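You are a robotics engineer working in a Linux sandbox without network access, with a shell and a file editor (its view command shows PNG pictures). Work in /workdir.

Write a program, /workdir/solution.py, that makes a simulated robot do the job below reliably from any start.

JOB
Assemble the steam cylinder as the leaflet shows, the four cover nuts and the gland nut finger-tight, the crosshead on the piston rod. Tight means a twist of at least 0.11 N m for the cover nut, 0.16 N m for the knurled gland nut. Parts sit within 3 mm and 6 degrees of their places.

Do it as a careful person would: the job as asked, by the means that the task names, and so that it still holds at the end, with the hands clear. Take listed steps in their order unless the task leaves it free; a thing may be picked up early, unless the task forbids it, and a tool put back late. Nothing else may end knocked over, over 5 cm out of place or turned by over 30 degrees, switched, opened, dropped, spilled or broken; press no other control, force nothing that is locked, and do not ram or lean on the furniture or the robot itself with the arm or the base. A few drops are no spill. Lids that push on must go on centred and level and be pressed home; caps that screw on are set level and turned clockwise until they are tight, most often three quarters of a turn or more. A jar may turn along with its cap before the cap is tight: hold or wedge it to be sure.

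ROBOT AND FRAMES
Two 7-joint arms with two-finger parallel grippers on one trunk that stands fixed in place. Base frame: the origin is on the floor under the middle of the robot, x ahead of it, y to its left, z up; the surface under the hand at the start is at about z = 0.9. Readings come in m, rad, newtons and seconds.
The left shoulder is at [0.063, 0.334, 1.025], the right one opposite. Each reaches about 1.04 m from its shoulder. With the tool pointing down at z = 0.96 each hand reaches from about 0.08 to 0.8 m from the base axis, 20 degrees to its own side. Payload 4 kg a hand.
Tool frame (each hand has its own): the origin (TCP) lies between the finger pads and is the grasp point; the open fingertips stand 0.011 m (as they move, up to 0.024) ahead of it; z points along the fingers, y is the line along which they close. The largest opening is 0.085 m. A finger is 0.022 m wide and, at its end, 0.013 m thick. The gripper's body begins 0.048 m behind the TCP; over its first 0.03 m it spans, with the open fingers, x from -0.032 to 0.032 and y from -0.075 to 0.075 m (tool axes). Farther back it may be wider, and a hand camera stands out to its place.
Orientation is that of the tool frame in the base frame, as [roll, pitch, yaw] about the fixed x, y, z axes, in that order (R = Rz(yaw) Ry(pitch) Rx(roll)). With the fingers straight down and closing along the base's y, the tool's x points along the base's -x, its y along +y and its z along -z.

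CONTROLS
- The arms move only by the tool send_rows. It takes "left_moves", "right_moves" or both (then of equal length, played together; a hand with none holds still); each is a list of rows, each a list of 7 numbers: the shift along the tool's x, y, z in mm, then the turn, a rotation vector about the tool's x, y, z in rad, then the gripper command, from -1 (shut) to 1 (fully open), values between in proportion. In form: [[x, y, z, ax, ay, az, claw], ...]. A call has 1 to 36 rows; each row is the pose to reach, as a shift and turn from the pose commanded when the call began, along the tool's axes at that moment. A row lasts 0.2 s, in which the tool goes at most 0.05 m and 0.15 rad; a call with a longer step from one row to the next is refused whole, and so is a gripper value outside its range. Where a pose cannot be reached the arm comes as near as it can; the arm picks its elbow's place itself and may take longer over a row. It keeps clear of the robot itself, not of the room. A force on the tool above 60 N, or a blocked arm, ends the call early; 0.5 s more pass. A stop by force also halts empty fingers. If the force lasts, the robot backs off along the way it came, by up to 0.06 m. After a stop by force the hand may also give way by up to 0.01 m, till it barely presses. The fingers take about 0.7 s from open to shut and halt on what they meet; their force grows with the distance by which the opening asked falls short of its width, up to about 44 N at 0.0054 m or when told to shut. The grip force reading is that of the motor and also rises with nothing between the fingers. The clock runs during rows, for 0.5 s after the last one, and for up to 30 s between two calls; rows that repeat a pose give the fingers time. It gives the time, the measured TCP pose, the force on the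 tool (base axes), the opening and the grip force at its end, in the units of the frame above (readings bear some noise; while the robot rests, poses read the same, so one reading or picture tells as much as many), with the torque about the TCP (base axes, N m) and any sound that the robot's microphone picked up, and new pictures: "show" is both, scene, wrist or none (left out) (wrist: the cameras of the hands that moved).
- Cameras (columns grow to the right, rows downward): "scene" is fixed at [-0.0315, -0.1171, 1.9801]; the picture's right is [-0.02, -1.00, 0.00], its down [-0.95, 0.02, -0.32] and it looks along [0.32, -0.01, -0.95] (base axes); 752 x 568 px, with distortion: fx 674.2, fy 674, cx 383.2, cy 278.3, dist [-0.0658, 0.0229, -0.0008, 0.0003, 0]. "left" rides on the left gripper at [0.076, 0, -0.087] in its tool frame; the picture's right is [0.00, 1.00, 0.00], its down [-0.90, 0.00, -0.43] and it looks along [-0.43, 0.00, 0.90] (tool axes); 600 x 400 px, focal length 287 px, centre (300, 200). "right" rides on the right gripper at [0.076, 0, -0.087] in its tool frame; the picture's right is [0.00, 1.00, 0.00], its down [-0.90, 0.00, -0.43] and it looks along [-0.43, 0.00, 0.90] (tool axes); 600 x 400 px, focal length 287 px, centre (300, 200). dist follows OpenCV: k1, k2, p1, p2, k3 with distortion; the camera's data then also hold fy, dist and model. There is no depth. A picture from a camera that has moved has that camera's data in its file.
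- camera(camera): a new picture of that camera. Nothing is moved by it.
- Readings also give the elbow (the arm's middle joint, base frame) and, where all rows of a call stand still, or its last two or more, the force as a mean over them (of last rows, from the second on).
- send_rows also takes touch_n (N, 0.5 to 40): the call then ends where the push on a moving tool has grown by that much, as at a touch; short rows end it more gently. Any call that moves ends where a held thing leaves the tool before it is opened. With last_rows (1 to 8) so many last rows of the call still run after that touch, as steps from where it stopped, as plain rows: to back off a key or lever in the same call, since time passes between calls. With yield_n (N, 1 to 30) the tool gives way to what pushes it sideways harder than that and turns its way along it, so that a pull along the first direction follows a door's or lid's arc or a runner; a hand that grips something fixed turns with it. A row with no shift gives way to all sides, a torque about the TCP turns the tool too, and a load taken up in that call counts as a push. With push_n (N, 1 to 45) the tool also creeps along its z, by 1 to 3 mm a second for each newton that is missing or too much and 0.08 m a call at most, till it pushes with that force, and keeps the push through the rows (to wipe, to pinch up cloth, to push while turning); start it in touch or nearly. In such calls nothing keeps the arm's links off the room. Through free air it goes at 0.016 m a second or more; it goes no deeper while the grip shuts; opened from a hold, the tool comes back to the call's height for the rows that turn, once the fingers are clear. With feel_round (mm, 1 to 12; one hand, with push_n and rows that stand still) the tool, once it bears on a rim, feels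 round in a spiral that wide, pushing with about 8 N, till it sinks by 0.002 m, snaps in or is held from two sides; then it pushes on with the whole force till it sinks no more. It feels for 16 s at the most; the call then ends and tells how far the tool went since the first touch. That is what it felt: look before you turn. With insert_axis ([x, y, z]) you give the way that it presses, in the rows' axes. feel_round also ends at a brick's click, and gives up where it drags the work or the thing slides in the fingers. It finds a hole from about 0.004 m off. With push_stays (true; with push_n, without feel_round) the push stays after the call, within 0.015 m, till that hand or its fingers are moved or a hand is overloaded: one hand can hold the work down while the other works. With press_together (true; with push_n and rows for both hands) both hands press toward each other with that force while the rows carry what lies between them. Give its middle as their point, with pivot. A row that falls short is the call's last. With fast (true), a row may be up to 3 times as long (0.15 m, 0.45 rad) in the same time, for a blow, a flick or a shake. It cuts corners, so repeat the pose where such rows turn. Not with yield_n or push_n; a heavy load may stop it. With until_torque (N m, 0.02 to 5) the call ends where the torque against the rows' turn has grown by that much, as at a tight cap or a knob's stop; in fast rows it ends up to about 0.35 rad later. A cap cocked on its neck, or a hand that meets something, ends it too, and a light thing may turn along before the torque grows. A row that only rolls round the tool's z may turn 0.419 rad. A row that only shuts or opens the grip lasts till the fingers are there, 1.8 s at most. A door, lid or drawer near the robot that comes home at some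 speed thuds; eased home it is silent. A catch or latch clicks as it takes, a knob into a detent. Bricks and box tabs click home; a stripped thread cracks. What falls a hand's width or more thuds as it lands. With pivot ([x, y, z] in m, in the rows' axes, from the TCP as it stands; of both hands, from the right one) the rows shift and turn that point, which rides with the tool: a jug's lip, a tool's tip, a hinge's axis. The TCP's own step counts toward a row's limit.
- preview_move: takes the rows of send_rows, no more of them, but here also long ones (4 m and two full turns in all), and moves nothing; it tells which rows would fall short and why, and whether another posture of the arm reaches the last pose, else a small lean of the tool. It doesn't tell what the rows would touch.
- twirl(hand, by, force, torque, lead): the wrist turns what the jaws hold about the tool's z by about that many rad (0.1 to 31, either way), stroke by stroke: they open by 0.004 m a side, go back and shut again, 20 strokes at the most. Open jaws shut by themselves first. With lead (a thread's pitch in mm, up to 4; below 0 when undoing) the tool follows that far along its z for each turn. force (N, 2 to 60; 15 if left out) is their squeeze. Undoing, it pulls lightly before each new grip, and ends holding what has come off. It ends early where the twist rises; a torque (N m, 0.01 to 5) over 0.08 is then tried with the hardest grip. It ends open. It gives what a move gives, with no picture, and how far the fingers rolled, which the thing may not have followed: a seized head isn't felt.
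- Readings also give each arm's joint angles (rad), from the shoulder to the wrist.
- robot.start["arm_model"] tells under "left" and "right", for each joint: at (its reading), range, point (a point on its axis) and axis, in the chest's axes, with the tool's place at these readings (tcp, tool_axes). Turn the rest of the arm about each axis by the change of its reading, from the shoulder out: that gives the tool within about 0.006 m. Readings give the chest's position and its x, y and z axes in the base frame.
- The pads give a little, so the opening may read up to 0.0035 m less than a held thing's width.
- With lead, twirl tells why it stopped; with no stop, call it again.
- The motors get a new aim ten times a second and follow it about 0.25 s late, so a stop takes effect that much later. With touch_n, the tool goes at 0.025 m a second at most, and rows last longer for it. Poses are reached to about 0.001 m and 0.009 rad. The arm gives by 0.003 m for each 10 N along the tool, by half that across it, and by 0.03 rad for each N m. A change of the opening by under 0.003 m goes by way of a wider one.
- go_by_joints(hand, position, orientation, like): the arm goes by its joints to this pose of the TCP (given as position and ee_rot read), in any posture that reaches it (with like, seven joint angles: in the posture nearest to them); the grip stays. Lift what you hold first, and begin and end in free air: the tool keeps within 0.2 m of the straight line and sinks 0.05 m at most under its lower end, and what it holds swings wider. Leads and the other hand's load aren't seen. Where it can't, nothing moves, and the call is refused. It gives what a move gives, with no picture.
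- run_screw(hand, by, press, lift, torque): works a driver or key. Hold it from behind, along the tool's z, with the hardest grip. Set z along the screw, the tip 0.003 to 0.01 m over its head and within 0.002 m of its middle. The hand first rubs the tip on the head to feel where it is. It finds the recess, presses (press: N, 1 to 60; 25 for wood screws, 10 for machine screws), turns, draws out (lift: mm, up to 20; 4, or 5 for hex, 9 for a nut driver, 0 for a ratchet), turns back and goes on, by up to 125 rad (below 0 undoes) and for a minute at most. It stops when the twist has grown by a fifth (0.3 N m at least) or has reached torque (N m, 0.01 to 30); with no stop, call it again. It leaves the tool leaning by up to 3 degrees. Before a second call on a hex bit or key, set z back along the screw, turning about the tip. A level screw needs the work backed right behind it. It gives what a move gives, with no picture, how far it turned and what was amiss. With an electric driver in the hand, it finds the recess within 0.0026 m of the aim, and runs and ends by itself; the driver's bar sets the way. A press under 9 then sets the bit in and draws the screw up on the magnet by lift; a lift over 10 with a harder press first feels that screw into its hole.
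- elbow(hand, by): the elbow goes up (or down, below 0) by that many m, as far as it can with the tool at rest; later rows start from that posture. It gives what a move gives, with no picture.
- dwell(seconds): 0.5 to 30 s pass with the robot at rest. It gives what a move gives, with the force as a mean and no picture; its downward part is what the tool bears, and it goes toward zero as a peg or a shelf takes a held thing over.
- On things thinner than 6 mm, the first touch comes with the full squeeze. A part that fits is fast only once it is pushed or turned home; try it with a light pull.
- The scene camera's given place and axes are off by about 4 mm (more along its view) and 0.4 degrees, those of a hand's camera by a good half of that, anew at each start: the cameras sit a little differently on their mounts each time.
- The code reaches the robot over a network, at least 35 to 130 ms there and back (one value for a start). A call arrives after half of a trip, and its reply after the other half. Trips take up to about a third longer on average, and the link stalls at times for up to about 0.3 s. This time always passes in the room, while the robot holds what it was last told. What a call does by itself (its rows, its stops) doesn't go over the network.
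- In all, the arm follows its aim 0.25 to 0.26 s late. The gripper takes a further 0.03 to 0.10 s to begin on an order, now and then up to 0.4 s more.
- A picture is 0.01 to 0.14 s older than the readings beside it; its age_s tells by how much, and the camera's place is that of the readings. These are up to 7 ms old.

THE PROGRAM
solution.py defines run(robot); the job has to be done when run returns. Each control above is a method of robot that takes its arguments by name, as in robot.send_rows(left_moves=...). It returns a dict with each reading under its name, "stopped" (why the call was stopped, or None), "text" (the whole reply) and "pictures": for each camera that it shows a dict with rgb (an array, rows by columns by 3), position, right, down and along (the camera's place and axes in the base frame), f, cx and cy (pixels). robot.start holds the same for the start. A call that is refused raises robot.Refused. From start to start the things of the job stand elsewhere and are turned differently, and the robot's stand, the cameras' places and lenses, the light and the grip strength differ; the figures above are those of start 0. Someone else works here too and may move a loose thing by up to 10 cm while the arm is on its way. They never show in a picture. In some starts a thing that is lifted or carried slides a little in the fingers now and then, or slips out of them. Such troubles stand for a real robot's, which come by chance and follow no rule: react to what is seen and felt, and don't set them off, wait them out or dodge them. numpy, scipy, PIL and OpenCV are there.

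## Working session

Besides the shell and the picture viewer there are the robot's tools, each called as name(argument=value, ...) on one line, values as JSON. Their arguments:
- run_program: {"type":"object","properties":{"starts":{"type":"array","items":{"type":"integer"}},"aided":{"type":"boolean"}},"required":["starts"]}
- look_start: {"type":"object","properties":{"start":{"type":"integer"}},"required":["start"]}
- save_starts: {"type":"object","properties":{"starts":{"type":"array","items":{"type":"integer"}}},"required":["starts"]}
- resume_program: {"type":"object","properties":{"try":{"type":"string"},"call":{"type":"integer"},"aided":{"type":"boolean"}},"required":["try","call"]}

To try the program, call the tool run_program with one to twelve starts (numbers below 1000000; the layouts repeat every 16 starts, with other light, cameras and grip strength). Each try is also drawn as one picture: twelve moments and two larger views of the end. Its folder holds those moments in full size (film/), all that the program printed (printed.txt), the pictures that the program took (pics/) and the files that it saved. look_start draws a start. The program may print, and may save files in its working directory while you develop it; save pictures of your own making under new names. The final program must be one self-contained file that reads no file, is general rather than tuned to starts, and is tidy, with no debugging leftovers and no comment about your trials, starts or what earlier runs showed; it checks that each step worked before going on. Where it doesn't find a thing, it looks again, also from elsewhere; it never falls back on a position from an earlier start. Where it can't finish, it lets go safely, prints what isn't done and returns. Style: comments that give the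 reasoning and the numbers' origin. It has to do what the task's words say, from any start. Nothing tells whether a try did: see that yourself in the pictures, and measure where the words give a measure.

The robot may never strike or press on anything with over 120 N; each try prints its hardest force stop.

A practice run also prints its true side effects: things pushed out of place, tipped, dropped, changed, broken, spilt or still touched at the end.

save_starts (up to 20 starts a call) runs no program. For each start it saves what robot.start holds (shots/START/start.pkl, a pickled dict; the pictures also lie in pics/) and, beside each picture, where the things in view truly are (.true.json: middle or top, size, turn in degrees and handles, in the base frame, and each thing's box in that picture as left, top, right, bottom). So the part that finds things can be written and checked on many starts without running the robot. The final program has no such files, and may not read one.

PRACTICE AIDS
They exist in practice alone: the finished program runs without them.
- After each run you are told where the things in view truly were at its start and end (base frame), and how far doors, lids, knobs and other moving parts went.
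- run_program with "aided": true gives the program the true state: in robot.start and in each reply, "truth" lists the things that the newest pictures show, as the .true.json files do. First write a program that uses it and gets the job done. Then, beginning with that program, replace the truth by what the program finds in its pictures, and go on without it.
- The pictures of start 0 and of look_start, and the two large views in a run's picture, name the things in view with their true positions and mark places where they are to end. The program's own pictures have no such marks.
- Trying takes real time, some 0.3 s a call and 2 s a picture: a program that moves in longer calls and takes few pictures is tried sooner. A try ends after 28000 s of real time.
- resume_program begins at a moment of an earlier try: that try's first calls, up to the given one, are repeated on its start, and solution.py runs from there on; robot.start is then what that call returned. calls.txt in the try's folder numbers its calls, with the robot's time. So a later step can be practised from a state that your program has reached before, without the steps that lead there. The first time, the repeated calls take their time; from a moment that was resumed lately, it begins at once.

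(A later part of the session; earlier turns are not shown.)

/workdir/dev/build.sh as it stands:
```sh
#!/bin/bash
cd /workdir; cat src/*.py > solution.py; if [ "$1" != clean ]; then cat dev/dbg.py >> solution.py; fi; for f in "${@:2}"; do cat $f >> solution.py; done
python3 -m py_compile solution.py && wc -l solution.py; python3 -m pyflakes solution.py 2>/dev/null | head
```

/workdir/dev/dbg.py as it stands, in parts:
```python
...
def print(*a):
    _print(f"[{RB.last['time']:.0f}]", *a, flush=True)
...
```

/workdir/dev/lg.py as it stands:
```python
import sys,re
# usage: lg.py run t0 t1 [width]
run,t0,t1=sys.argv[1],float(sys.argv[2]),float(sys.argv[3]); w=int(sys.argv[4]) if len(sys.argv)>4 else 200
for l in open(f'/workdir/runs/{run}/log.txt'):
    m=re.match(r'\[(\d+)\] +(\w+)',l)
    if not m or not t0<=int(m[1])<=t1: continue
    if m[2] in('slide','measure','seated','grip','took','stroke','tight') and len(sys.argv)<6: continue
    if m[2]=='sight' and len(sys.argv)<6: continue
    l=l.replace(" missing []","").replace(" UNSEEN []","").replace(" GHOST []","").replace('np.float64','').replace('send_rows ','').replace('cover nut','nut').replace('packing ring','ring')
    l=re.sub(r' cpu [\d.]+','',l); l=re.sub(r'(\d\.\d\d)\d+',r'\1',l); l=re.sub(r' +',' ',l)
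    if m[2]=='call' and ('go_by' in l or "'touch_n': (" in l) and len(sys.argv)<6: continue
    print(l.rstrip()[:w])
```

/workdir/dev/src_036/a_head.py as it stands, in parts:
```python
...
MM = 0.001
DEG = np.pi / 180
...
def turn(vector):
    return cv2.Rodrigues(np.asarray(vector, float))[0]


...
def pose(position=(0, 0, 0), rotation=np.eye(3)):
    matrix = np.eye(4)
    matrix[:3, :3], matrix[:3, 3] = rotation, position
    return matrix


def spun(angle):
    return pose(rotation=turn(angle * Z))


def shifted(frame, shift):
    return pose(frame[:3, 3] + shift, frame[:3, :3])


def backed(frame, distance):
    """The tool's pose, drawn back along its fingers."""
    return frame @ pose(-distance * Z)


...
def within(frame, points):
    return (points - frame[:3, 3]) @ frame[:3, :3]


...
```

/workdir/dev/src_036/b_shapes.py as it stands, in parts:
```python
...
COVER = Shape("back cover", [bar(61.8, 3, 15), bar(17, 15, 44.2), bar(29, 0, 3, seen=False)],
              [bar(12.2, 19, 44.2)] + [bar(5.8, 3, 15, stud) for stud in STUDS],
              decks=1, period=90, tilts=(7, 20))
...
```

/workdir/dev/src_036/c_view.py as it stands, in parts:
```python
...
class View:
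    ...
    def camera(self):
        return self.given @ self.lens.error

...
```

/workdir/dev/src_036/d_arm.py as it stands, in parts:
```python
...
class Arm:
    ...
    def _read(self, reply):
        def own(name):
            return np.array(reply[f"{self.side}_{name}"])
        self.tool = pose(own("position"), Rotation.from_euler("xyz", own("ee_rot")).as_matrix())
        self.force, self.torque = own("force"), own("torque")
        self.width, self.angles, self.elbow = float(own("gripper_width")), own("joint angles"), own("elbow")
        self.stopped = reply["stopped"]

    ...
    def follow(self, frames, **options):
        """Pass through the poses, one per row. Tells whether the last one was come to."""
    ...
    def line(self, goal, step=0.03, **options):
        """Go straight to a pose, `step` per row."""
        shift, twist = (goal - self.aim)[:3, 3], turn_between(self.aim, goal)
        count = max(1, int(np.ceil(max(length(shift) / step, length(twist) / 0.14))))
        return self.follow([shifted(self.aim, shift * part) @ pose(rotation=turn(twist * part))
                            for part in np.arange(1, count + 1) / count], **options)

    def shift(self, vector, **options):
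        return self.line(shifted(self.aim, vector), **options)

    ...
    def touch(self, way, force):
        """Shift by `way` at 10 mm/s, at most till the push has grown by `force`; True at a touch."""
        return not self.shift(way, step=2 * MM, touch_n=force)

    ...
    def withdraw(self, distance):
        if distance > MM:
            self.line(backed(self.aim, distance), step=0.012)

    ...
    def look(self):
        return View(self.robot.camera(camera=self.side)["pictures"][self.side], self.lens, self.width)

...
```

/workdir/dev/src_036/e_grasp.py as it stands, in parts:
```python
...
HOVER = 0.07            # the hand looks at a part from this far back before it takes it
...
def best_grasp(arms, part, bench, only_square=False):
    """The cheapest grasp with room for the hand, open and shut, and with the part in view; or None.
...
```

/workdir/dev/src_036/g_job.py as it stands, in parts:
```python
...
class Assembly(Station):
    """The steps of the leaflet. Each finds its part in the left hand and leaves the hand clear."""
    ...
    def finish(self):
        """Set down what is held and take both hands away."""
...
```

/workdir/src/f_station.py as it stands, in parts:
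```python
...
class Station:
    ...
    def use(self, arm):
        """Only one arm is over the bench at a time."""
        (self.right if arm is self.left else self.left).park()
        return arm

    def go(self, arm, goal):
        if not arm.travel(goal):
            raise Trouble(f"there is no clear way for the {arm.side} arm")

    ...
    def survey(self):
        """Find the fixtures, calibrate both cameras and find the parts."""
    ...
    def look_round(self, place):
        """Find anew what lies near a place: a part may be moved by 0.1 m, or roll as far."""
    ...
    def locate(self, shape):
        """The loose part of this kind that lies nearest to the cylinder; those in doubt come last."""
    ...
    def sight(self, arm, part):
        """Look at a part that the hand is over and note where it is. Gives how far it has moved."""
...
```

```bash
cd /workdir; cat src/a_head.py src/b_shapes.py
```

```text
"""Assemble the steam cylinder in the order of its leaflet.

Gasket, piston, back cover, four cover nuts, neck bush, two packing rings, gland nut, crosshead.

Everything is found with the hand cameras, by fitting the edges of a model of each thing to the
pictures. The left hand does the fitting; the right hand passes it what lies beyond its reach.
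Units are m, rad, N and N m, save in the models, which are written in mm. A pose is a 4 x 4 matrix.
"""
import functools
import itertools

import cv2
import numpy as np
from scipy.optimize import least_squares
from scipy.spatial.transform import Rotation

MM = 0.001
DEG = np.pi / 180
X, Y, Z = np.eye(3)
FINGERS_DOWN = np.diag([-1.0, 1.0, -1.0])
BENCH_HEIGHT = 0.9      # from the brief; the cameras are calibrated against it


class Trouble(Exception):
    """A step did not work out; the message says what was seen or felt. `place` is where
    things may no longer lie as believed."""

    def __init__(self, message, place=None):
        super().__init__(message)
        self.place = place


class Hopeless(Exception):
    """Trying again would not help."""


# ---------------------------------------------------------------------------------- geometry

def turn(vector):
    return cv2.Rodrigues(np.asarray(vector, float))[0]


def turn_between(before, after):
    """The rotation vector, in the axes of `before`, that takes one pose to the other."""
    return Rotation.from_matrix(before[:3, :3].T @ after[:3, :3]).as_rotvec()


def pose(position=(0, 0, 0), rotation=np.eye(3)):
    matrix = np.eye(4)
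    matrix[:3, :3], matrix[:3, 3] = rotation, position
    return matrix


def spun(angle):
    return pose(rotation=turn(angle * Z))


def shifted(frame, shift):
    return pose(frame[:3, 3] + shift, frame[:3, :3])


def backed(frame, distance):
    """The tool's pose, drawn back along its fingers."""
    return frame @ pose(-distance * Z)


def carried(frame, points):
    return points @ frame[:3, :3].T + frame[:3, 3]


def within(frame, points):
    return (points - frame[:3, 3]) @ frame[:3, :3]


def length(vectors):
    return np.sqrt(np.einsum("...i,...i", vectors, vectors))


def unit(vectors):
    return vectors / np.maximum(length(vectors), 1e-12)[..., None]


def heading(angle):
    return np.stack([np.cos(angle), np.sin(angle), np.zeros_like(angle)], -1)


def wrapped(angle, period=2 * np.pi):
    return (angle + period / 2) % period - period / 2


def yaw_of(frame):
    return np.arctan2(frame[1, 0], frame[0, 0])


def lean_of(frame):
    """The angle between a frame's z and straight up."""
    return np.arccos(np.clip(frame[2, 2], -1, 1))


def pointed(frame, direction):
    """The frame, turned by the shortest way until its z lies along `direction`."""
    axis = np.cross(frame[:3, 2], direction)
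    angle = np.arctan2(length(axis), frame[:3, 2] @ direction)
    return pose(frame[:3, 3], turn(unit(axis) * angle) @ frame[:3, :3])


def lattice(xs, ys, zs):
    return np.stack(np.meshgrid(xs, ys, zs, indexing="ij"), -1).reshape(-1, 3)


def spread(half, step):
    """Evenly spaced values from -half to half, at most `step` apart."""
    return np.linspace(-half, half, int(np.ceil(2 * half / step - 1e-6)) + 1)


# ------------------------------------------------------------------------------------ models

class Piece:
    """A box, a round bar or a hexagon bar along its own z. Sizes are given in mm."""

    def __init__(self, kind, half, centre, rotation=np.eye(3), seen=True):
        self.kind, self.seen = kind, seen   # unseen: an obstacle, but its edges are not fitted
        self.half = np.array(half) * MM
        self.frame = pose(np.array(centre) * MM, rotation)
        self.edges = [self._placed(*edge) for edge in self._edges()] if seen else []

    def distance(self, points):
        """Distance to the surface, below zero inside; off a corner it is a little too short."""
        points = np.abs(within(self.frame, points))
        x, y, z = points[..., 0], points[..., 1], points[..., 2]
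        if self.kind == "box":
            across = np.maximum(x - self.half[0], y - self.half[1])
        elif self.kind == "round":
            across = np.sqrt(x * x + y * y) - self.half[0]
        else:
            across = np.maximum(x, 0.5 * x + 0.866 * y) - self.half[0]
        return np.maximum(across, z - self.half[2])

    def _placed(self, points, tangents):
        return carried(self.frame, points), tangents @ self.frame[:3, :3].T

    @staticmethod
    def _line(a, b):
        count = int(np.clip(length(b - a) / (3 * MM), 1, 24))
        along = (np.arange(count)[:, None] + 0.5) / count
        return a + (b - a) * along, np.tile(unit(b - a), (count, 1))

    def _edges(self):
        hx, hy, hz = self.half
        if self.kind == "round":
            count = int(np.clip(hx / MM * 2.5, 16, 56))
            angles = np.arange(count) * 2 * np.pi / count
            return [(hx * heading(angles) + z * Z, heading(angles + np.pi / 2)) for z in (-hz, hz)]
        if self.kind == "box":
            corners = np.array([[hx, hy, 0], [-hx, hy, 0], [-hx, -hy, 0], [hx, -hy, 0]])
        else:
            corners = hx / 0.866 * heading(np.arange(30, 390, 60) * DEG)
        rims = [self._line(a + z * Z, b + z * Z)
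                for a, b in zip(corners, np.roll(corners, 1, 0)) for z in (-hz, hz)]
        return rims + [self._line(a - hz * Z, a + hz * Z) for a in corners]

    def flanks(self, eye):
        """The two lines along a round bar at which it ends, seen from `eye`."""
        eye = within(self.frame, eye)
        radius, _, hz = self.half
        if self.kind != "round" or not self.seen or hz < 2 * MM or length(eye[:2]) <= radius:
            return []
        angles = np.arctan2(eye[1], eye[0]) + np.array([-1, 1]) * np.arccos(radius / length(eye[:2]))
        return [self._placed(*self._line(a - hz * Z, a + hz * Z)) for a in radius * heading(angles)]


def bar(radius, bottom, top, at=(0, 0), kind="round", seen=True):
    return Piece(kind, (radius, radius, (top - bottom) / 2), (*at[:2], (top + bottom) / 2), seen=seen)


def block(xs, ys, zs, seen=True):
    spans = np.array([xs, ys, zs], float)
    return Piece("box", np.abs(spans[:, 1] - spans[:, 0]) / 2, spans.mean(1), seen=seen)


def skin(piece, step):
    """Points spread over the surface of a piece."""
    points = lattice(*[spread(h, step) for h in piece.half])
    points = points[(np.abs(points) > piece.half - 1e-9).any(1)]
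    if piece.kind != "box":
        points[:, :2] *= (piece.half[0] / np.maximum(length(points[:, :2]), piece.half[0]))[:, None]
    return carried(piece.frame, points)


class Shape:
    """Solid pieces less holes. The origin is the middle of the underside, z is up."""

    # Steps along a line of sight, close at first so as not to skip the 2 mm gasket.
    SIGHT = np.r_[0.8, 1.6, 3, 5, 7.5, 10, 14, 19, 25, 32, 40:150:10] * MM

    def __init__(self, name, solids, holes=(), decks=0, period=0, tilts=(), flips=False):
        self.name, self.solids, self.holes = name, solids, holes
        self.flips = flips                  # it can stand on its head, and then looks different
        self.period = period * DEG          # the turn after which it looks the same; 0 if round
        self.tilts = np.array(tilts) * DEG  # how it may lean on an edge or lie on its side
        self.decks = solids[:decks]         # the first so many pieces are flat enough to lie on
        self.skin = np.vstack([skin(piece, max(4 * MM, piece.half.max() / 5)) for piece in solids])
        corners = np.vstack([carried(piece.frame, lattice(*[(-h, h) for h in piece.half]))
                             for piece in solids])
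        self.height = corners[:, 2].max()
        self.middle = (corners.min(0) + corners.max(0)) / 2
        self.half = corners.max(0) - self.middle
        self.reach = length(corners - self.middle).max()
        # Let go at a lean up to two thirds of that at which it would topple, it comes to stand.
        self.rights = 0.65 * np.arctan2(solids[0].half[0], self.middle[2])
        self._outlines = {}

    def distance(self, points):
        """Distance to the solid pieces, as if they had no holes."""
        return np.min([piece.distance(points) for piece in self.solids], 0)

    def outline(self, eye):
        """Points on the edges that can be seen from `eye`, and the edges' directions there."""
        edges = [edge for piece in self.solids for edge in piece.edges + piece.flanks(eye)]
        edges += [edge for hole in self.holes for edge in hole.edges]
        points, tangents = (np.vstack(column) for column in zip(*edges))
        sight = points + unit(eye - points) * self.SIGHT[self.SIGHT < 2 * self.reach, None, None]
        # A hole is made 0.5 mm wider, so that it leaves no skin where it ends flush with a face.
        gaps = np.max([self.distance(sight)] + [0.5 * MM - hole.distance(sight) for hole in self.holes], 0)
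        clear = gaps.min(0) > -0.25 * MM
        return points[clear], tangents[clear]

    def rough_outline(self, direction):
        """Forty points of the outline from about that direction, remembered, for searching."""
        key = tuple(np.round(direction * 5).astype(int))
        if key not in self._outlines:
            points, tangents = self.outline(self.middle + 0.3 * unit(np.array(key, float)))
            keep = np.linspace(0, len(points) - 1, 40).astype(int)
            self._outlines[key] = np.stack([points[keep] - self.middle, tangents[keep]])
        return self._outlines[key]

    def depth(self, rotations):
        """How far the middle is above the lowest point, for each way of being turned."""
        return -((self.skin - self.middle) @ np.asarray(rotations)[..., 2, :].T).min(0)


# All sizes were measured on the things themselves, in calibrated pictures and with the fingers.
STUDS = 50 * heading(np.array([45, 135, 225, 315]) * DEG)      # mm from the cylinder's axis
SHEET_SLOPE = 62 * DEG
CYLINDER = Shape(
    "cylinder",
    [bar(62, 88, 100), block((-75, 75), (-75, 75), (0, 10)), block((-74, -68), (-35, 35), (22, 85)),
     bar(43, 10, 88, seen=False), bar(62, 10, 22, seen=False),
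     block((-68, -30), (-30, 30), (26, 81), seen=False)]
    + [bar(4.6, 100, 127, stud) for stud in STUDS]
    + [Piece("box", (24, 9, 9), (*corner * 78, 19), turn(45 * DEG * Z), seen=False)    # two clamps
       for corner in heading(np.array([45, 225]) * DEG)[:, :2]]
    + [bar(9, 10, 37, corner * 73, seen=False) for corner in heading(np.array([45, 225]) * DEG)],
    [bar(30.2, 22, 98), bar(32.2, 98, 100)], decks=2)
LEAFLET = Shape(
    "leaflet",
    [Piece("box", (148.5, 210, 1), (71, 0, 133), turn(-SHEET_SLOPE * Y)), block((2, 192), (-210, 210), (0, 2)),
     Piece("box", (125, 205, 18), (97, 0, 135), turn(-SHEET_SLOPE * Y), seen=False),
     block((12, 190), (-205, 205), (0, 18), seen=False),
     block((40, 190), (-205, 205), (0, 60), seen=False), block((135, 190), (-105, 105), (0, 250), seen=False)])
BOARD = Shape("peg board", [block((-55, 55), (-115, 115), (0, 8))]
              + [bar(4.2, 8, 12, peg) for peg in lattice((-27, 27), (-78, -26, 26, 78), 0)], decks=1)
# These have their fixed places round the cylinder, and are given in its frame.
BYSTANDERS = [Shape("vice", [block((-205, -73), (355, 530), (0, 25)), block((-280, -50), (390, 490), (0, 135))]),
              Shape("dish", [bar(72, 0, 45, (320, 170))]),
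              Shape("ink pad and stamp", [block((238, 322), (-330, -110), (0, 80))]),
              Shape("lamp", [bar(95, 300, 470, (100, -645)), block((100, 400), (-790, -620), (0, 520))]),
              Shape("wall with its tools", [block((390, 490), (-600, 500), (0, 700))])]
# The gasket lies on two rails, 68 mm long, and may be up to 14 mm off their middle.
STAND = Shape("gasket stand", [block((-48, 48), (-56, 56), (0, 4))]
              + [block((-48, 48), (side * 44, side * 56), (0, 14)) for side in (-1, 1)], decks=1)
GASKET = Shape("gasket", [bar(62, 0, 2)], [bar(31.3, 0, 2)] + [bar(5.8, 0, 2, stud) for stud in STUDS],
               period=90, tilts=(8, 20))
PISTON = Shape("piston", [bar(30, 0, 23.3), bar(7, 23.3, 141), bar(5, 141, 145, seen=False)],
               tilts=(10, 101.6))
COVER = Shape("back cover", [bar(61.8, 3, 15), bar(17, 15, 44.2), bar(29, 0, 3, seen=False)],
              [bar(12.2, 19, 44.2)] + [bar(5.8, 3, 15, stud) for stud in STUDS],
              decks=1, period=90, tilts=(7, 20))
LEANS = (20, 35, 50, 65, 90)
NUT = Shape("cover nut", [bar(8.3, 0, 7.5, kind="hexagon")], [bar(5.2, 0, 7.5)], period=60, tilts=LEANS)
BUSH = Shape("neck bush", [bar(11.8, 0, 8.3)], [bar(7.8, 0, 8.3)], tilts=LEANS)
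RING = Shape("packing ring", [bar(11.8, 0, 7.3)], [bar(7.6, 0, 7.3)], tilts=LEANS)
GLAND = Shape("gland nut", [bar(22.3, 0, 14.6)], [bar(7.6, 10, 14.6), bar(17.2, 0, 10)],
              tilts=(15, 30, 90, 150, 165), flips=True)
CROSSHEAD = Shape(
    "crosshead",
    [bar(12.8, 0, 17), block((-17.3, 17.3), (-11, 11), (17, 50))]
    + [block((side * 17.3, side * 21.8), (-12.6, 12.6), (14.5, 53.7)) for side in (-1, 1)],
    [bar(7.2, 0, 16), Piece("round", (4, 4, 11), (0, 0, 35), turn(90 * DEG * X))],
    period=180, tilts=(20, 45, 60, 75, 90), flips=True)


def fingertip(opening):
    """How far the fingertips stand ahead of the TCP: they swing on links 57 mm long, from 24.4 mm
    at an opening of 11 mm back to 11 mm when open (measured by touching the bench)."""
    return (24.4 - 57.15 + np.sqrt(57.15 ** 2 - (opening / MM / 2 - 5.5) ** 2)) * MM


TIP_HALF, TIP_THICK = 11, 7.3      # mm; the thickness was measured by touching the bench aslant


def finger_pieces(opening):
    """The fingers with their knuckles and links, in the tool frame; the pads and their backs come first."""
    half, tip, fingers, links = opening / MM / 2, fingertip(opening) / MM, [], []
    for side in (-1, 1):
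        link = np.array([0, side * (half + 8), tip - 45]), np.array([0, side * 13, -77])
        slant = pointed(pose(), unit(link[0] - link[1]))[:3, :3]
        fingers += [block((-TIP_HALF, TIP_HALF), (side * half, side * (half + TIP_THICK)), (tip - 5, tip)),
                    block((-TIP_HALF, TIP_HALF), (side * half, side * (half + 13)), (tip - 40, tip - 5))]
        links += [block((-14, 14), (side * (half + 2), side * (half + 32)), (tip - 58, tip - 41)),
                  Piece("box", (20, 6, 34), np.mean(link, 0), slant),
                  block((-14, 14), (side * 56, side * 76), (-92, -33))]
    return fingers + links


# The gripper's body widens toward the wrist; then come a box on its back and the two cameras.
HAND = [block((-25, 25), (-25, 25), (-62, -48)), block((-32, 32), (-38, 38), (-78, -62)), bar(38, -250, -78),
        bar(46, -350, -250), block((-52, -28), (-20, 20), (-118, -83)),
        block((61, 96), (-16, 16), (-110, -84)), block((30, 72), (-46, 46), (-163, -136))]


@functools.lru_cache(16)
def hand_points(opening, shut=None):
    """Points on the hand, and on its fingers when `shut`, as rows of x, y, z and the room to leave.
    That grows from nothing at the tips, which must come close, by 2 mm for each 100 mm behind them."""
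    pieces = finger_pieces(opening)
    fingers = pieces[:4] + (finger_pieces(shut)[:4] if shut is not None else [])
    points = np.vstack([skin(piece, 7.5 * MM) for piece in fingers]
                       + [skin(piece, max(12 * MM, piece.half.max() / 4)) for piece in pieces[4:] + HAND])
    return np.c_[points, 0.02 * (fingertip(opening) - points[:, 2])]


class Thing:
    """Something on the bench, and where it was last seen."""

    def __init__(self, shape, frame, score=1.0):
        self.shape, self.frame, self.score = shape, frame, score
        self.shown = 0.0        # how well the pictures showed it: their pixels to the square mm

    @property
    def middle(self):
        return carried(self.frame, self.shape.middle)

    def distance(self, points):
        return self.shape.distance(within(self.frame, points))


class Bench:
    """The bench top and the things known to stand on it."""

    def __init__(self):
        self.height = BENCH_HEIGHT
        self.things = []
        self.blanks = []        # where a part seemed to lie, but was not there when the hand came
        self.mishaps = []       # tool poses at which a grasp has failed
        # Loose things may have been moved: the hands cross the bench above the tallest of them.
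        self.headroom = self.height + PISTON.height + 0.015

    def distance(self, points, but=(), near=0.02):
        """Distance from each point to the nearest thing; exact up to `near`."""
        gaps = points[..., 2] - self.height
        rows = np.ascontiguousarray(points.reshape(-1, 3).T)
        low, high = rows.min(1, initial=np.inf), rows.max(1, initial=-np.inf)
        for thing in self.things:
            middle, half = thing.middle, np.abs(thing.frame[:3, :3]) @ thing.shape.half + near
            if thing not in but and (low < middle + half).all() and (high > middle - half).all():
                close = (np.abs(rows - middle[:, None]) < half[:, None]).all(0).reshape(gaps.shape)
                gaps[close] = np.minimum(gaps[close], thing.distance(points[close]))
        return gaps

    def ground(self, places, but=()):
        """The places, each put on the bench or on the highest flat face above it."""
        places = places * (1, 1, 0) + self.height * Z
        for thing in self.things:
            for deck in thing.shape.decks if thing not in but else ():
                middle = carried(thing.frame, deck.frame[:3, 3])
                over = deck.distance(within(thing.frame, places * (1, 1, 0) + middle * Z)) < 0
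                places[over, 2] = np.maximum(places[over, 2], middle[2] + deck.half[2])
        return places

    def vacant(self, middle, half, step):
        """Places `step` apart, within `half` (x, y) of the middle, on which something could lie."""
        places = self.ground(middle + lattice(spread(half[0], step), spread(half[1], step), 0))
        return places[self.distance(places + 5 * MM * Z, near=4 * MM) > 3.5 * MM]

    def clearance(self, frames, cloud, but=()):
        """For each pose of the tool, the least room round a cloud of points that rides with it."""
        frames = np.asarray(frames)
        points = cloud[:, :3] @ frames[:, :3, :3].transpose(0, 2, 1) + frames[:, None, :3, 3]
        return (self.distance(points, but) - cloud[:, 3]).min(1)

    def hides(self, points, eye, but=(), spare=0.0):
        """Whether something stands between each point and the eye, or within an angle `spare` of that line."""
        ways, hidden = unit(eye - points), np.zeros(len(points), bool)
        for thing in self.things:
            if thing not in but and thing.shape.height > 0.011:
                nearest = np.maximum(((thing.middle - points) * ways).sum(1), 0)[:, None]
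                close = ~hidden & (length(points + ways * nearest - thing.middle) < thing.shape.reach)
                if close.any():
                    steps = np.maximum(nearest[close] + spread(thing.shape.reach, thing.shape.reach / 9), 0.012)
                    sight = points[close, None] + ways[close, None] * steps[..., None]
                    hidden[close] = (thing.distance(sight) < spare * steps).any(1)
        return hidden
```

```bash
cd /workdir; for r in runs/036_* runs/030_*; do echo $r $(grep -a "grip back cover" $r/log.txt | sed -E 's/.*pic [0-9]+ d (\[[^]]*\]).* w ([0-9.]+)/\1 w\2/' | head -4 | tr '\n' ' ') g=$(grep -a "stroke" $r/log.txt | sed -n 8p | sed -E 's/.* g ([0-9.]+).*/\1/') slips=$(grep -ac "left the tool\|slipped out" $r/log.txt); done; cat runs/036_start234/printed.txt | tail -20
```

```text
runs/036_start224 [ 0.5 -0.7 0.1] w34.20 [ 0.1 -0. 0.3] w34.20 g=44.90 slips=0
runs/036_start226 [0.6 0.3 0. ] w34.30 [0. 0. 0.] w34.30 g=37.80 slips=0
runs/036_start229 [-0.5 0.9 0. ] w34.40 [0.1 0.2 0.1] w34.40 g=26.50 slips=1
runs/036_start230 [ 0.6 -0.8 0.2] w34.20 [0. 0.1 0.2] w34.20 g=41.90 slips=2
runs/036_start232 [-1.6 0.4 0.2] w34.50 [-0.1 0. 0. ] w34.50 g=38.50 slips=2
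runs/036_start234 [-0.4 -0. 0.1] w34.60 [-1. 0.1 0.3] w34.40 [-1.3 0.1 0.2] w34.40 [-1.3 0.1 0.1] w34.40 g= slips=13
runs/036_start235 [-0.6 0.8 0.2] w34.40 [-0.1 -0. 0. ] w34.40 g=32.90 slips=2
runs/036_start237 [-0.7 -0.3 0.1] w34.50 [-0.1 -0.1 0.1] w34.50 g=23.40 slips=6
runs/036_start238 [0.6 0.6 0.3] w34.10 [-0.1 -0. 0.1] w34.10 g=39.80 slips=0
runs/036_start243 [-0.9 0.4 -0.3] w34.40 [0.3 0.1 0. ] w34.40 g=22.20 slips=0
runs/036_start244 [-1.1 0.4 0.1] w34.30 [ 0.2 -0.2 0.6] w34.30 g=31.80 slips=0
runs/036_start247 [-0.7 0.6 0.2] w34.50 [-0.2 0.1 0. ] w34.50 g=22.70 slips=0
runs/030_start205 [ 0.2 -1.2 0.3] w34.90 [-0.1 -0. 0.2] w34.90 g= slips=0
runs/030_start207 [0.4 0.6 0. ] w34.50 [ 0.2 -0.1 0.1] w34.50 g=34.20 slips=0
runs/030_start209 [ 0.2 -0.7 0.1] w34.40 [ 0.9 -0.9 -0. ] w34.70 [-0.2 0. 7. ] w34.70 g=44.00 slips=3
runs/030_start210 [ 0.1 -0.3 0. ] w34.30 [-0.2 0. 0.1] w34.30 g=44.10 slips=0
runs/030_start213 [ 1.4 -0.5 0.1] w34.40 [0.3 0.1 0.4] w34.40 g=33.10 slips=0
runs/030_start217 [ 2. -1.2 0. ] w34.60 [ 0. 0. -0.1] w34.60 g=34.00 slips=0
runs/030_start219 [ 0.9 -0.8 0.2] w34.40 [-0.2 0. 0.3] w34.40 g=28.90 slips=4
runs/030_start220 [-0.8 -0.6 0.1] w34.30 [-0.1 0. 0.3] w34.30 g=38.80 slips=0
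[76] done: finding the things
[163] done: gasket
[203] done: piston
[297] done: room round the cylinder
[311] trying again: the back cover has slipped out of the fingers
[351] trying again: the fingers could not get round the back cover
[386] trying again: the back cover has slipped out of the fingers
[424] trying again: the left arm was stopped on its way: stopped in row 5 (left hand): the held thing left the tool; the commanded pose is now the measured one
[459] trying again: the left arm was stopped on its way: stopped in row 1 (left hand): the held thing left the tool; the commanded pose is now the measured one
[496] trying again: the left arm was stopped on its way: stopped in row 1 (left hand): the held thing left the tool; the commanded pose is now the measured one
[532] trying again: the left arm was stopped on its way: stopped in row 1 (left hand): the held thing left the tool; the commanded pose is now the measured one
[567] trying again: the back cover has slipped out of the fingers
[567] giving up: the back cover has slipped out of the fingers. Not done: back cover, cover nut 1, cover nut 2, cover nut 3, cover nut 4, neck bush, packing ring 1, packing ring 2, gland nut, crosshead
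```

View /workdir/runs/036_start234/film.png

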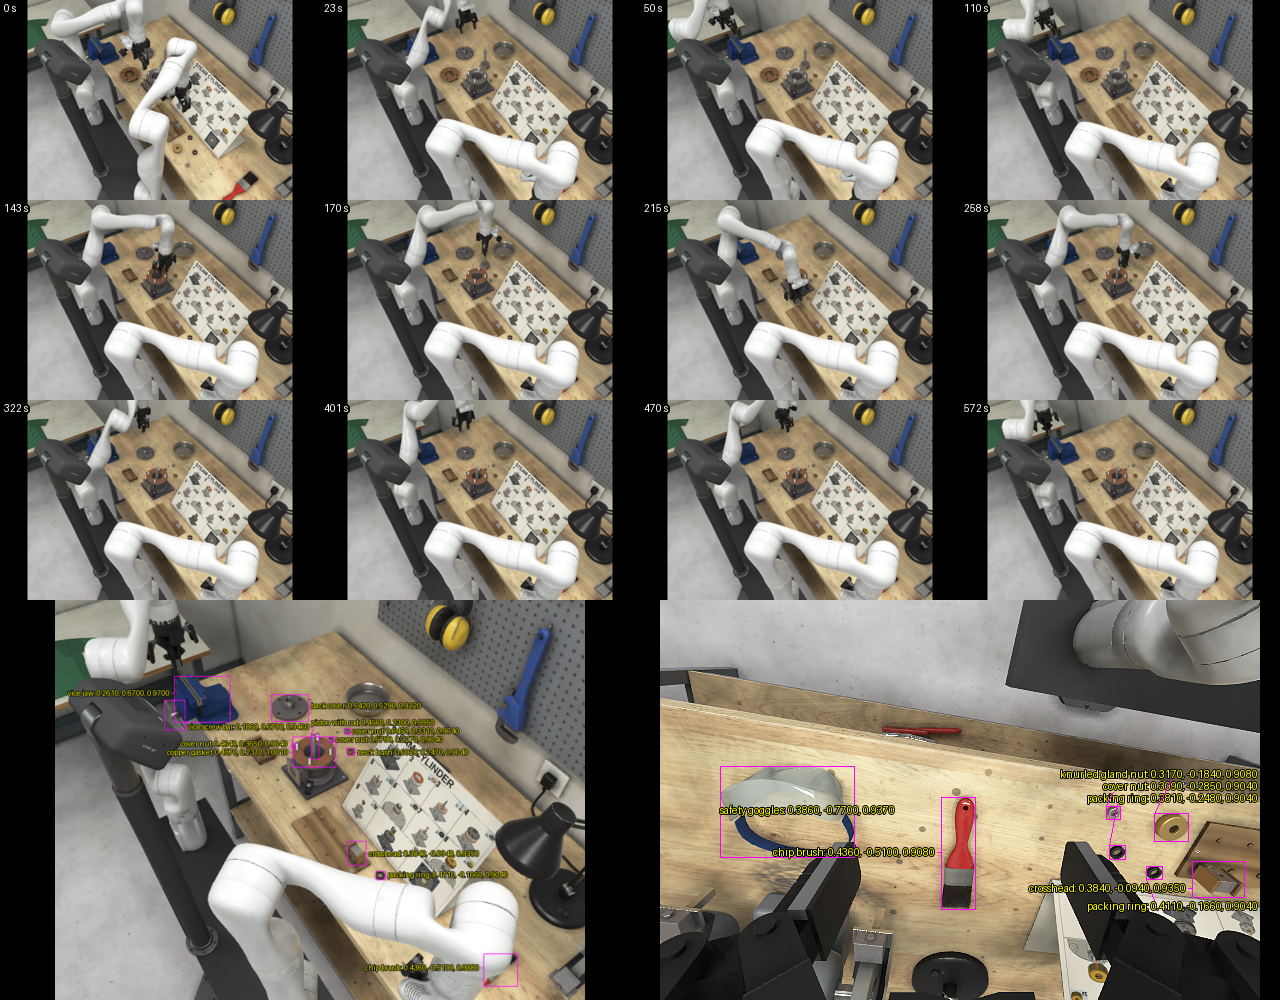

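```bash
cd /workdir; for r in runs/036_start2{24,37,43,47,29}; do echo $r; grep -a -A3 "grip back cover" $r/log.txt | grep -a "slide\|call" | head -3 | cut -c1-160; done; for r in runs/036_* runs/030_* runs/02[0-9]_*; do grep -a "TROUBLE" $r/log.txt 2>/dev/null| grep -a "cover has slipped\|left the tool" | sed "s|^|$r |" | cut -c1-130; done | head -70; grep -a -i "weight\|mass\|kg" -r shots/16/pics/*.true.json | head -3
```

```text
runs/036_start224
[286] slide gate 69.00 gap 29.54 F [  0.1  -0.2 -10.8]
[292] slide gate 26.00 gap -1.15 F [ 3.3 -1.2 -8.5]
runs/036_start237
[434] slide gate 69.00 gap 30.55 F [  0.5  -1.2 -11.1]
[441] slide gate 26.00 gap -0.25 F [-0.4  0.7 -8. ]
runs/036_start243
[291] slide gate 69.00 gap 29.41 F [ -0.1  -0.8 -11.5]
[297] slide gate 26.00 gap 0.81 F [-0.9 -0.3 -5.1]
runs/036_start247
[312] slide gate 69.00 gap 31.04 F [ -1.8  -1.3 -10.4]
[317] slide gate 26.00 gap -0.05 F [ 0.  -3.1 -5.7]
runs/036_start229
[245] slide gate 69.00 gap 29.92 F [ -1.    0.1 -10.3]
[250] slide gate 26.00 gap 0.01 F [-2.   1.6 -8.3]
runs/036_start232 [1471] TROUBLE the left arm was stopped on its way: stopped in row 11 (left hand): the held thing left the tool;
runs/036_start234 [311] TROUBLE the back cover has slipped out of the fingers pic 37 call 156
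runs/036_start234 [386] TROUBLE the back cover has slipped out of the fingers pic 50 call 196
runs/036_start234 [424] TROUBLE the left arm was stopped on its way: stopped in row 5 (left hand): the held thing left the tool; t
runs/036_start234 [459] TROUBLE the left arm was stopped on its way: stopped in row 1 (left hand): the held thing left the tool; t
runs/036_start234 [496] TROUBLE the left arm was stopped on its way: stopped in row 1 (left hand): the held thing left the tool; t
runs/036_start234 [532] TROUBLE the left arm was stopped on its way: stopped in row 1 (left hand): the held thing left the tool; t
runs/036_start234 [567] TROUBLE the back cover has slipped out of the fingers pic 85 call 297
runs/036_start237 [1140] TROUBLE the right arm was stopped on its way: stopped in row 24 (right hand): the held thing left the too
runs/036_start237 [1712] TROUBLE the left arm was stopped on its way: stopped in row 8 (left hand): the held thing left the tool; 
runs/030_start209 [271] TROUBLE the back cover has slipped out of the fingers pic 37 call 134
runs/030_start209 [754] TROUBLE the left arm was stopped on its way: stopped in row 15 (left hand): the held thing left the tool; 
runs/020_start9 [384] TROUBLE the left arm was stopped on its way: stopped in row 15 (left hand): the held thing left the tool; th
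runs/021_start10 [337] TROUBLE the left arm was stopped on its way: stopped in row 13 (left hand): the held thing left the tool; t
runs/021_start5 [158] TROUBLE the left arm was stopped on its way: stopped in row 11 (left hand): the held thing left the tool; th
runs/027_start200 [956] TROUBLE the back cover has slipped out of the fingers pic 123 call 429
runs/027_start200 [1041] TROUBLE the back cover has slipped out of the fingers pic 133 call 468
runs/027_start201 [1278] TROUBLE the back cover has slipped out of the fingers pic 157 call 508
runs/027_start202 [5174] TROUBLE the back cover has slipped out of the fingers pic 674 call 2034
runs/027_start203 [765] TROUBLE the left arm was stopped on its way: stopped in row 4 (left hand): the held thing left the tool; t
runs/027_start203 [1263] TROUBLE the back cover has slipped out of the fingers pic 149 call 536
runs/027_start203 [1312] TROUBLE the back cover has slipped out of the fingers pic 156 call 561
runs/027_start203 [1408] TROUBLE the back cover has slipped out of the fingers pic 167 call 600
```

```bash
cd /workdir; cat dev/x5.py; echo ------; cat dev/x4.py; echo -----; cat dev/p.py; python3 dev/lg.py 036_start234 0 296 200 all | grep "grip\|slide\|took" | cut -c1-170
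```

```text
# wedge experiment
def exp_run(robot):
    job = Assembly(robot); job.survey(); arm = job.use(job.left); rng = np.random.default_rng(START)
    home = job.place(0, .135)
    def early(spot, roll=0.):
        tool = arm.with_roll(pose(spot + (fingertip(arm.opening) + .02) * Z, FINGERS_DOWN), roll)
        arm.line(shifted(tool, .015 * Z), step=.02); arm.line(tool); arm.touch(-.026 * Z, 3)
        return arm.tool[2, 3] - fingertip(arm.width) - job.bench.height
    def find_nut(p):
        arm.opening = .04
        V = [arm.look_at(p, az, .22, 20 * DEG) for az in (1.57,)]
        T = [t for t in RB.truth if t['name'] == 'cover nut' and length(t['centre'] - p) < .1]
        return min(T, key=lambda t: length(t['centre'] - p)) if T else None
    job.fetch(NUT); part = job.set_down(arm); home = part.middle * (1, 1, 0) + .9 * Z; job.bench.things.remove(part); print('home', home - job.cylinder.middle)
    for k in range(36):
        t = find_nut(home)
        if t is None: print('lost'); break
        c = np.array(t['centre']) + (-.0007, -.0003, 0)
        pitch, rollx, force, shut = rng.choice([15, 22, 30, 38]) * DEG, rng.uniform(-15, 15) * DEG, rng.choice([5, 10, 20]), rng.random() < .5
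        way = unit((home - c) * (1, 1, 0) + rng.normal(0, .004, 3) * (1, 1, 0))
        arm.opening = .02
        R = turn(rng.uniform(.5, 2.6) * Z) @ FINGERS_DOWN @ turn(pitch * Y) @ turn(rollx * X)
        edges = np.array([[sx * .011, sy * (.01 + .00365), fingertip(.02)] for sx in (-1, 1) for sy in (-1, 1)])
        e = edges[(edges @ R[2]).argmin()]
        tool = pose(c * (1, 1, 0) + .9075 * Z - R @ e, R)
        if not arm.travel(shifted(tool, .02 * Z)): continue
        arm.settle(shifted(tool, .006 * Z)); arm.touch(-.016 * Z, force); arm.rub(way * .006, force)
        if shut: arm.grip(0.0); arm.grip(.02)
        arm.shift(.035 * Z, step=.012)
        spot = c * (1, 1, 0) + job.bench.height * Z + .05 * unit(Y + (home - c) * (1, 1, 0) * 10)
        roll = arm.roll_of(arm.aim); e0 = early(spot, roll); out = [round(e0 / MM, 1)]
        if e0 > .003:
            for n in range(4):
                arm.rub(.02 * X * (-1) ** n, 20); arm.withdraw(.03); spot = spot + .025 * Y * (1 if n % 2 else -1) * (n + 1) * .8
                e1 = early(spot, roll); out.append(round(e1 / MM, 1))
                if e1 < .003: break
        arm.withdraw(.05)
        print(k, round(pitch / DEG), round(rollx / DEG), force, shut, out)
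    job.finish()
_run = exp_run
------

# soak: START -> (steps, names of the parts to drop in turn)
import copy
PLAN = {}
def exp_run(robot, steps, drops, umax=.13):
    job = Assembly(robot); rng = np.random.default_rng(START); state = dict(at=None)
    N = dict(gasket=GASKET, piston=PISTON, cover=COVER, nut=NUT, bush=BUSH, ring=RING, gland=GLAND, cross=CROSSHEAD)
    def carry():
        job.bring([job.seat(.15, yaw=y * np.pi / 2) for y in range(4)], ROD_TOP); job.set_down(job.left)
    S = dict(gasket=(GASKET, job.fit_gasket), piston=(PISTON, job.fit_piston), room=(None, job.clear_surroundings), cover=(COVER, job.fit_cover),
             nut=(NUT, job.fit_nut), bush=(BUSH, job.fit_packing), ring=(RING, job.fit_packing), gland=(GLAND, job.fit_gland), cross=(CROSSHEAD, job.fit_crosshead),
             xcross=(CROSSHEAD, carry), xgland=(GLAND, carry))
    def drop():
        arm = job.left; sh = arm.held.shape
        for _ in range(50):
            u, az = umax * rng.random(), rng.uniform(60, 270) * DEG
            at = u * heading(az) + (STUDS[rng.integers(4)] * MM if sh is NUT else 0)
            h = (STUD_TOP if sh in (NUT, GASKET, PISTON) and at[:2] @ at[:2] > .03 ** 2 or sh in (GASKET, PISTON) else ROD_TOP) + .015 + rng.uniform(0, .02)
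            if at[0] > -.13 and arm.travel(job.seat(h, at, rng.uniform(0, 7)) @ np.linalg.inv(arm.held.frame)): break
        arm.check_hold()
        v = -unit(at) * .02
        arm.opening = arm.pinch.opening + .01; arm.follow([shifted(arm.aim, v * .3), shifted(arm.aim, v * .5)]); arm.twist(3); arm.grip(0.0)
        log('DROPPED', sh.name, (at / MM).round(), h / MM, 'pic', RB.pic, 'call', RB.n)
        state['dropped'] = True
        arm.check_hold()
    _loc, _every = job.locate, job.look_everywhere
    def locate(sh):
        if RB.last['time'] - state.get('t0', 0) > 500: raise Hopeless('out of time')
        return _loc(sh)
    def every(shift=0.):
        if shift: raise Hopeless('not seen')
        _every()
    job.locate, job.look_everywhere = locate, every
    try:
        job.survey()
        for s in steps.split():
            state['t0'] = RB.last['time']; job.attempt(*S[s]); print('done', s)
        for name in drops.split():
            state['t0'] = RB.last['time']
            if name[0] == '+':
                job.attempt(*S[name[1:]]); print('done', name); continue
            real, name = name[-1] == '!', name.rstrip('!'); sh = N[name]
            if PARTS[sh] - sum(p.shape is sh for p in job.fitted) < 1: continue
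            state['dropped'] = False; t0 = RB.last['time']
            def step():
                if not state['dropped']: return drop()
                S[name][1]() if real else job.set_down(job.left)
            try:
                job.attempt(sh, step); print('RECOVERED', name, round(RB.last['time'] - t0))
            except Hopeless as t:
                print('FAILED', name, t, 'pic', RB.pic); log('FAILED')
                if any(a.held for a in job.arms): break
                PARTS[sh] -= 1
                if job.loose(sh) and job.missing(sh) < 0:
                    p = min(job.loose(sh), key=lambda part: length(part.middle - job.cylinder.middle)); p.shape = copy.copy(sh)
    except (Trouble, Hopeless, robot.Refused) as t:
        print('GIVING UP', t)
    job.finish()
_full = _run
def _run(robot):
    return exp_run(robot, *PLAN[START]) if START in PLAN else _full(robot)
-----
PLAN.update({200+k: ('', 'gasket gasket! piston piston! +room cover cover!', .16) for k in range(8)})
[121] grip gasket 0.68 pic 18 d [-3. -0.3 0.2] turn [ 0. 0.3 -1.5] true-est [-1.1 -0.5 0.8] tilt 0 dyaw 0 z 0.91 w 32.10
[123] took True 32.10
[129] grip gasket 0.51 pic 19 d [-0.5 -0.1 4.1] turn [-1.3 -1.8 0.7] true-est [-0.6 0.8 -0.9] tilt 7 dyaw 1 z 1.02 w 32.10
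[144] slide gate 23.00 gap -2.98 F [-0.4 0. 0.8]
[174] grip piston 0.79 pic 24 d [-1.5 -0.3 0.1] turn [ 0.1 -0.4 0.6] true-est [-1.1 -0.4 0.6] tilt 0 dyaw 0 z 0.9 w 14.00
[176] took True 14.00
[179] grip piston 0.71 pic 25 d [2.3 0.2 1. ] turn [ 0.1 1.6 -0. ] true-est [-0.5 -1.6 0.5] tilt 1 dyaw 0 z 1.04 w 14.00
[192] slide gate 78.00 gap 0.76 F [-1.4 1.1 1.9]
[221] took True 17.40
[252] grip nut 0.69 pic 32 d [-0.7 0.1 -0.1] turn [ 0. -0.2 0.2] true-est [-0.6 -0.2 0.1] tilt 0 dyaw -0 z 0.9 w 16.80
[254] took True 16.80
[286] took True 17.10
```

```bash
cd /workdir; cat > dev/x6.py <<'EOF'
# heavy cover experiment
def exp_run(robot):
    job = Assembly(robot); job.survey(); arm = job.use(job.left)
    def state(tag):
        v = arm.look(); t = [t for t in RB.truth if t['name'] == 'back cover']
        z = (t[0]['centre'][2] - arm.tool[2, 3]) / MM if t else None
        print(tag, 'tcp z', round(arm.tool[2, 3] / MM, 1), 'rel z', z and round(z, 1), 'tilt', t and t[0]['tilt'], 'w', round(arm.width / MM, 1), 'g', RB.last['left_grip_force'], 'F', arm.force)
    for trial, (deep, step) in enumerate([(0, .002), (0, .012), (.006, .002), (.006, .012)]):
        part = job.locate(COVER); grasp = best_grasp([arm], part, job.bench, only_square=True)
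        arm.opening = grasp.pinch.opening
        grip = np.linalg.inv(part.frame) @ grasp.tool
        job.go(arm, backed(grasp.tool, HOVER))
        try: job.sight(arm, part)
        except Trouble as t: job.look_round(part.middle); continue
        tool = part.frame @ grip
        arm.line(backed(tool, 0.012), step=.005); arm.line(backed(tool, -deep), step=.002)
        arm.grip(0.0); state(f'--- {deep} {step} gripped')
        arm.shift(.03 * Z, step=step); state('lifted')
        for k in range(3):
            arm._read(RB.dwell(seconds=2)); state('dwell')
        if arm.width > .02:
            arm.shift(.03 * Z, step=step); state('lifted more')
            arm.shift(-.03 * Z, step=step); state('lowered')
            arm.touch(-.03 * Z, 8)
        arm.grip(.045); arm.withdraw(.05)
    job.finish()
_run = exp_run
EOF
dev/build.sh x dev/x6.py
```

```text
2177 solution.py
```

run_program(starts=[234], aided=true)

```text
start 234: the program ran to its end; ended at 206 s after 120 calls; force stops 0; side effects: none; picture: runs/037_start234/film.png
truly, at the start (base frame, m): piston with rod middle [0.595, 0.356, 0.972], turned 112.0 degrees; copper gasket middle [0.361, 0.41, 0.915], turned -90.0 degrees; back cover middle [0.544, 0.537, 0.922], turned 16.0 degrees; neck bush middle [0.602, 0.247, 0.904], turned -168.0 degrees; packing ring middle [0.411, -0.166, 0.904], turned 70.0 degrees; packing ring middle [0.381, -0.248, 0.904], turned -72.0 degrees; crosshead middle [0.384, -0.094, 0.935], turned -90.0 degrees; cover nut middle [0.555, 0.229, 0.904], turned 61.0 degrees; cover nut middle [0.388, 0.109, 0.909], turned -68.0 degrees; cover nut middle [0.309, -0.285, 0.904], turned -85.0 degrees; cover nut middle [0.461, 0.119, 0.904], turned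 7.0 degrees; knurled gland nut middle [0.317, -0.184, 0.908], turned -89.0 degrees; cylinder leaflet middle [0.552, -0.13, 1.033], turned -90.0 degrees
truly, at the end (base frame, m): piston with rod middle [0.595, 0.356, 0.972], turned 112.0 degrees; copper gasket middle [0.361, 0.41, 0.915], turned -90.0 degrees; back cover middle [0.545, 0.542, 0.922], turned 30.0 degrees; neck bush middle [0.602, 0.247, 0.904], turned -168.0 degrees; packing ring middle [0.411, -0.166, 0.904], turned 70.0 degrees; packing ring middle [0.381, -0.248, 0.904], turned -72.0 degrees; crosshead middle [0.384, -0.094, 0.935], turned -90.0 degrees; cover nut middle [0.555, 0.229, 0.904], turned 61.0 degrees; cover nut middle [0.388, 0.109, 0.909], turned -68.0 degrees; cover nut middle [0.309, -0.285, 0.904], turned -85.0 degrees; cover nut middle [0.461, 0.119, 0.904], turned 7.0 degrees; knurled gland nut middle [0.317, -0.184, 0.908], turned -89.0 degrees; vice jaw middle [0.261, 0.67, 0.97], slid to 0.0 (shut 0.0, open 0.08); vice screw bar middle [0.186, 0.67, 0.946], turned to 0.0 degrees (shut 0.0, open 200.0); safety goggles middle [0.386, -0.77, 0.937], turned -80.0 degrees; chip brush middle [0.436, -0.51, 0.908], turned 5.0 degrees
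truly, parts that move: vice jaw slides from 0 (shut) to 80 (open) mm: 0 at the start, 0 to 0 on the way, 0 at the end; left fitting bench drawer slides from 0 (shut) to 445 (open) mm: 0 at the start, 0 to 0 on the way, 0 at the end; vice screw bar turns from 0 (shut) to 200 (open) degrees: 0 at the start, 0 to 0 on the way, 0 at the end
[122] --- 0 0.002 gripped tcp z 947.8 rel z -24.8 tilt 0 w 34.4 g 19.6 F [-2.3 -1.9  0.1]
[126] lifted tcp z 977.3 rel z -55.3 tilt 0 w 0.4 g 16.4 F [ 0.2 -0.2 -1.2]
[128] dwell tcp z 977.1 rel z -55.1 tilt 0 w 0.4 g 16.0 F [-0.1 -0.1 -0.1]
[131] dwell tcp z 977.1 rel z -55.1 tilt 0 w 0.4 g 16.2 F [-0.5 -0.6  0.3]
[134] dwell tcp z 977.1 rel z -55.1 tilt 0 w 0.4 g 16.1 F [-0.6  0.8 -0.1]
[145] --- 0 0.012 gripped tcp z 944.9 rel z -22.9 tilt 0 w 34.3 g 19.7 F [-0.6 -3.4 -0.3]
[146] lifted tcp z 976.0 rel z -29.0 tilt 0 w 34.3 g 19.9 F [  0.1   0.  -11.1]
[149] dwell tcp z 975.5 rel z -53.5 tilt 0 w 0.0 g 11.1 F [0.1 0.8 0. ]
[152] dwell tcp z 975.6 rel z -53.6 tilt 0 w 0.0 g 10.7 F [ 0.5 -0.5 -0.3]
[154] dwell tcp z 975.6 rel z -53.6 tilt 0 w 0.0 g 11.5 F [0.1 0.1 0.1]
[165] --- 0.006 0.002 gripped tcp z 940.2 rel z -18.2 tilt 0 w 34.4 g 19.7 F [ 0.1 -0.1 -0.4]
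[169] lifted tcp z 975.2 rel z -53.2 tilt 0 w 0.1 g 15.3 F [ 1.1 -0.3 -0.4]
[172] dwell tcp z 973.9 rel z -51.9 tilt 0 w 0.1 g 15.0 F [-0.6 -0.3 -0.4]
[175] dwell tcp z 973.9 rel z -51.9 tilt 0 w 0.1 g 15.3 F [-0.4  1.1 -0.4]
[177] dwell tcp z 973.9 rel z -51.9 tilt 0 w 0.1 g 15.0 F [ 0.4 -0.4 -0.6]
[190] --- 0.006 0.012 gripped tcp z 940.7 rel z -18.7 tilt 0 w 34.4 g 19.9 F [ 1.  -0.3  0.4]
[191] lifted tcp z 969.5 rel z -23.5 tilt 0 w 34.4 g 19.2 F [  0.7  -0.6 -11.3]
[194] dwell tcp z 969.2 rel z -47.2 tilt 0 w 0.0 g 14.6 F [-0.3  0.7 -0.5]
[197] dwell tcp z 969.2 rel z -47.2 tilt 0 w 0.0 g 14.9 F [ 0.4  0.1 -1. ]
[199] dwell tcp z 969.2 rel z -47.2 tilt 0 w 0.0 g 14.3 F [ 0.  -0.3  0.1]
```

```bash
cd /workdir; for r in runs/0{14,15,20,21,23,26,30,36}_*; do g=$(grep -a "stroke" $r/log.txt 2>/dev/null | sed -E 's/.* g ([0-9.]+).*/\1/' | sort -n | awk '{a[NR]=$1} END{if(NR) print a[int(NR*0.8)]}'); echo -n "${r#runs/}:$g  "; done; echo
cat > dev/x6.py <<'EOF'
# heavy cover experiment
def exp_run(robot):
    job = Assembly(robot); job.survey(); arm = job.use(job.left)
    def series(tag, n):
        out = []
        for k in range(n):
            r = robot.camera(camera='left'); t = [t for t in RB.truth if t['name'] == 'back cover']
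            if t: out.append((round(r['time'] - T0, 2), round(within(arm.tool, np.array(t[0]['centre']))[2] / MM, 1)))
            time.sleep(.25)
        print(tag, out, 'tilt', t and t[0]['tilt'], 'w', round(arm.width / MM, 1), 'g', RB.last['left_grip_force'], 'F', arm.force)
    for trial, (mode, roll) in enumerate([('plain', 0), ('wide', 0), ('partial', 0), ('plain', 11), ('tiltx', 0), ('tilty', 0), ('pitched', 0), ('off', 0)]):
        part = job.locate(COVER); grasp = best_grasp([arm], part, job.bench, only_square=True)
        arm.opening = grasp.pinch.opening
        grip = np.linalg.inv(part.frame) @ grasp.tool
        job.go(arm, backed(grasp.tool, HOVER))
        try: job.sight(arm, part)
        except Trouble as t: job.look_round(part.middle); continue
        tool = part.frame @ grip @ spun(roll * DEG)
        if mode == 'pitched': tool = tool @ pose((0, 0, .01)) @ pose(rotation=turn(20 * DEG * Y)) @ pose((0, 0, -.015))
        if mode == 'off': tool = tool @ pose((.008, 0, 0))
        if mode == 'wide': arm.opening = .085
        arm.line(backed(tool, 0.012), step=.005); arm.line(backed(tool, -.006), step=.002)
        if mode == 'partial':
            for w in (.03, .026, .02, .01):
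                arm.grip(w); print('asked', w, arm.width, RB.last['left_grip_force'])
        arm.grip(0.0); T0 = RB.last['time']; series(f'--- {mode} {roll} gripped', 1)
        base = arm.aim
        if mode[:4] == 'tilt':
            ax = X if mode == 'tiltx' else Y
            arm.follow([shifted(base, .016 * k * Z) @ pose(rotation=turn(.13 * k * ax)) for k in range(1, 5)])
        else: arm.shift(.03 * Z, step=.015)
        series('lifted', 8)
        arm.line(shifted(base, .02 * Z))
        arm.grip(.045); arm.withdraw(.05)
    job.finish()
_run = exp_run
EOF
dev/build.sh x dev/x6.py
```

```text
014_start1:  014_start3:  014_start4:  014_start5:  014_start6:  014_start7:  014_start8:  015_start10:  015_start11:  015_start12:  015_start13:  015_start14:  015_start15:  015_start9:  020_start0:16.80  020_start11:  020_start12:12.00  020_start13:  020_start15:12.30  020_start2:  020_start4:14.30  020_start6:8.50  020_start7:9.90  020_start9:11.30  021_start0:44.00  021_start10:27.00  021_start11:35.00  021_start12:  021_start13:  021_start15:32.90  021_start2:33.90  021_start3:39.90  021_start4:33.00  021_start5:  021_start6:  021_start9:  023_start101:  023_start102:  023_start103:  023_start104:  023_start105:  023_start13:  023_start15:  023_start2:  026_start11:  026_start13:  026_start2:  026_start9:  030_start205:  030_start207:33.90  030_start209:43.90  030_start210:43.90  030_start213:33.00  030_start217:34.00  030_start219:29.10  030_start220:38.90  036_start224:45.00  036_start226:37.90  036_start229:27.00  036_start230:42.00  036_start232:39.00  036_start234:  036_start235:33.00  036_start237:23.90  036_start238:39.90  036_start243:21.90  036_start244:32.00  036_start247:23.00  
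2186 solution.py
```

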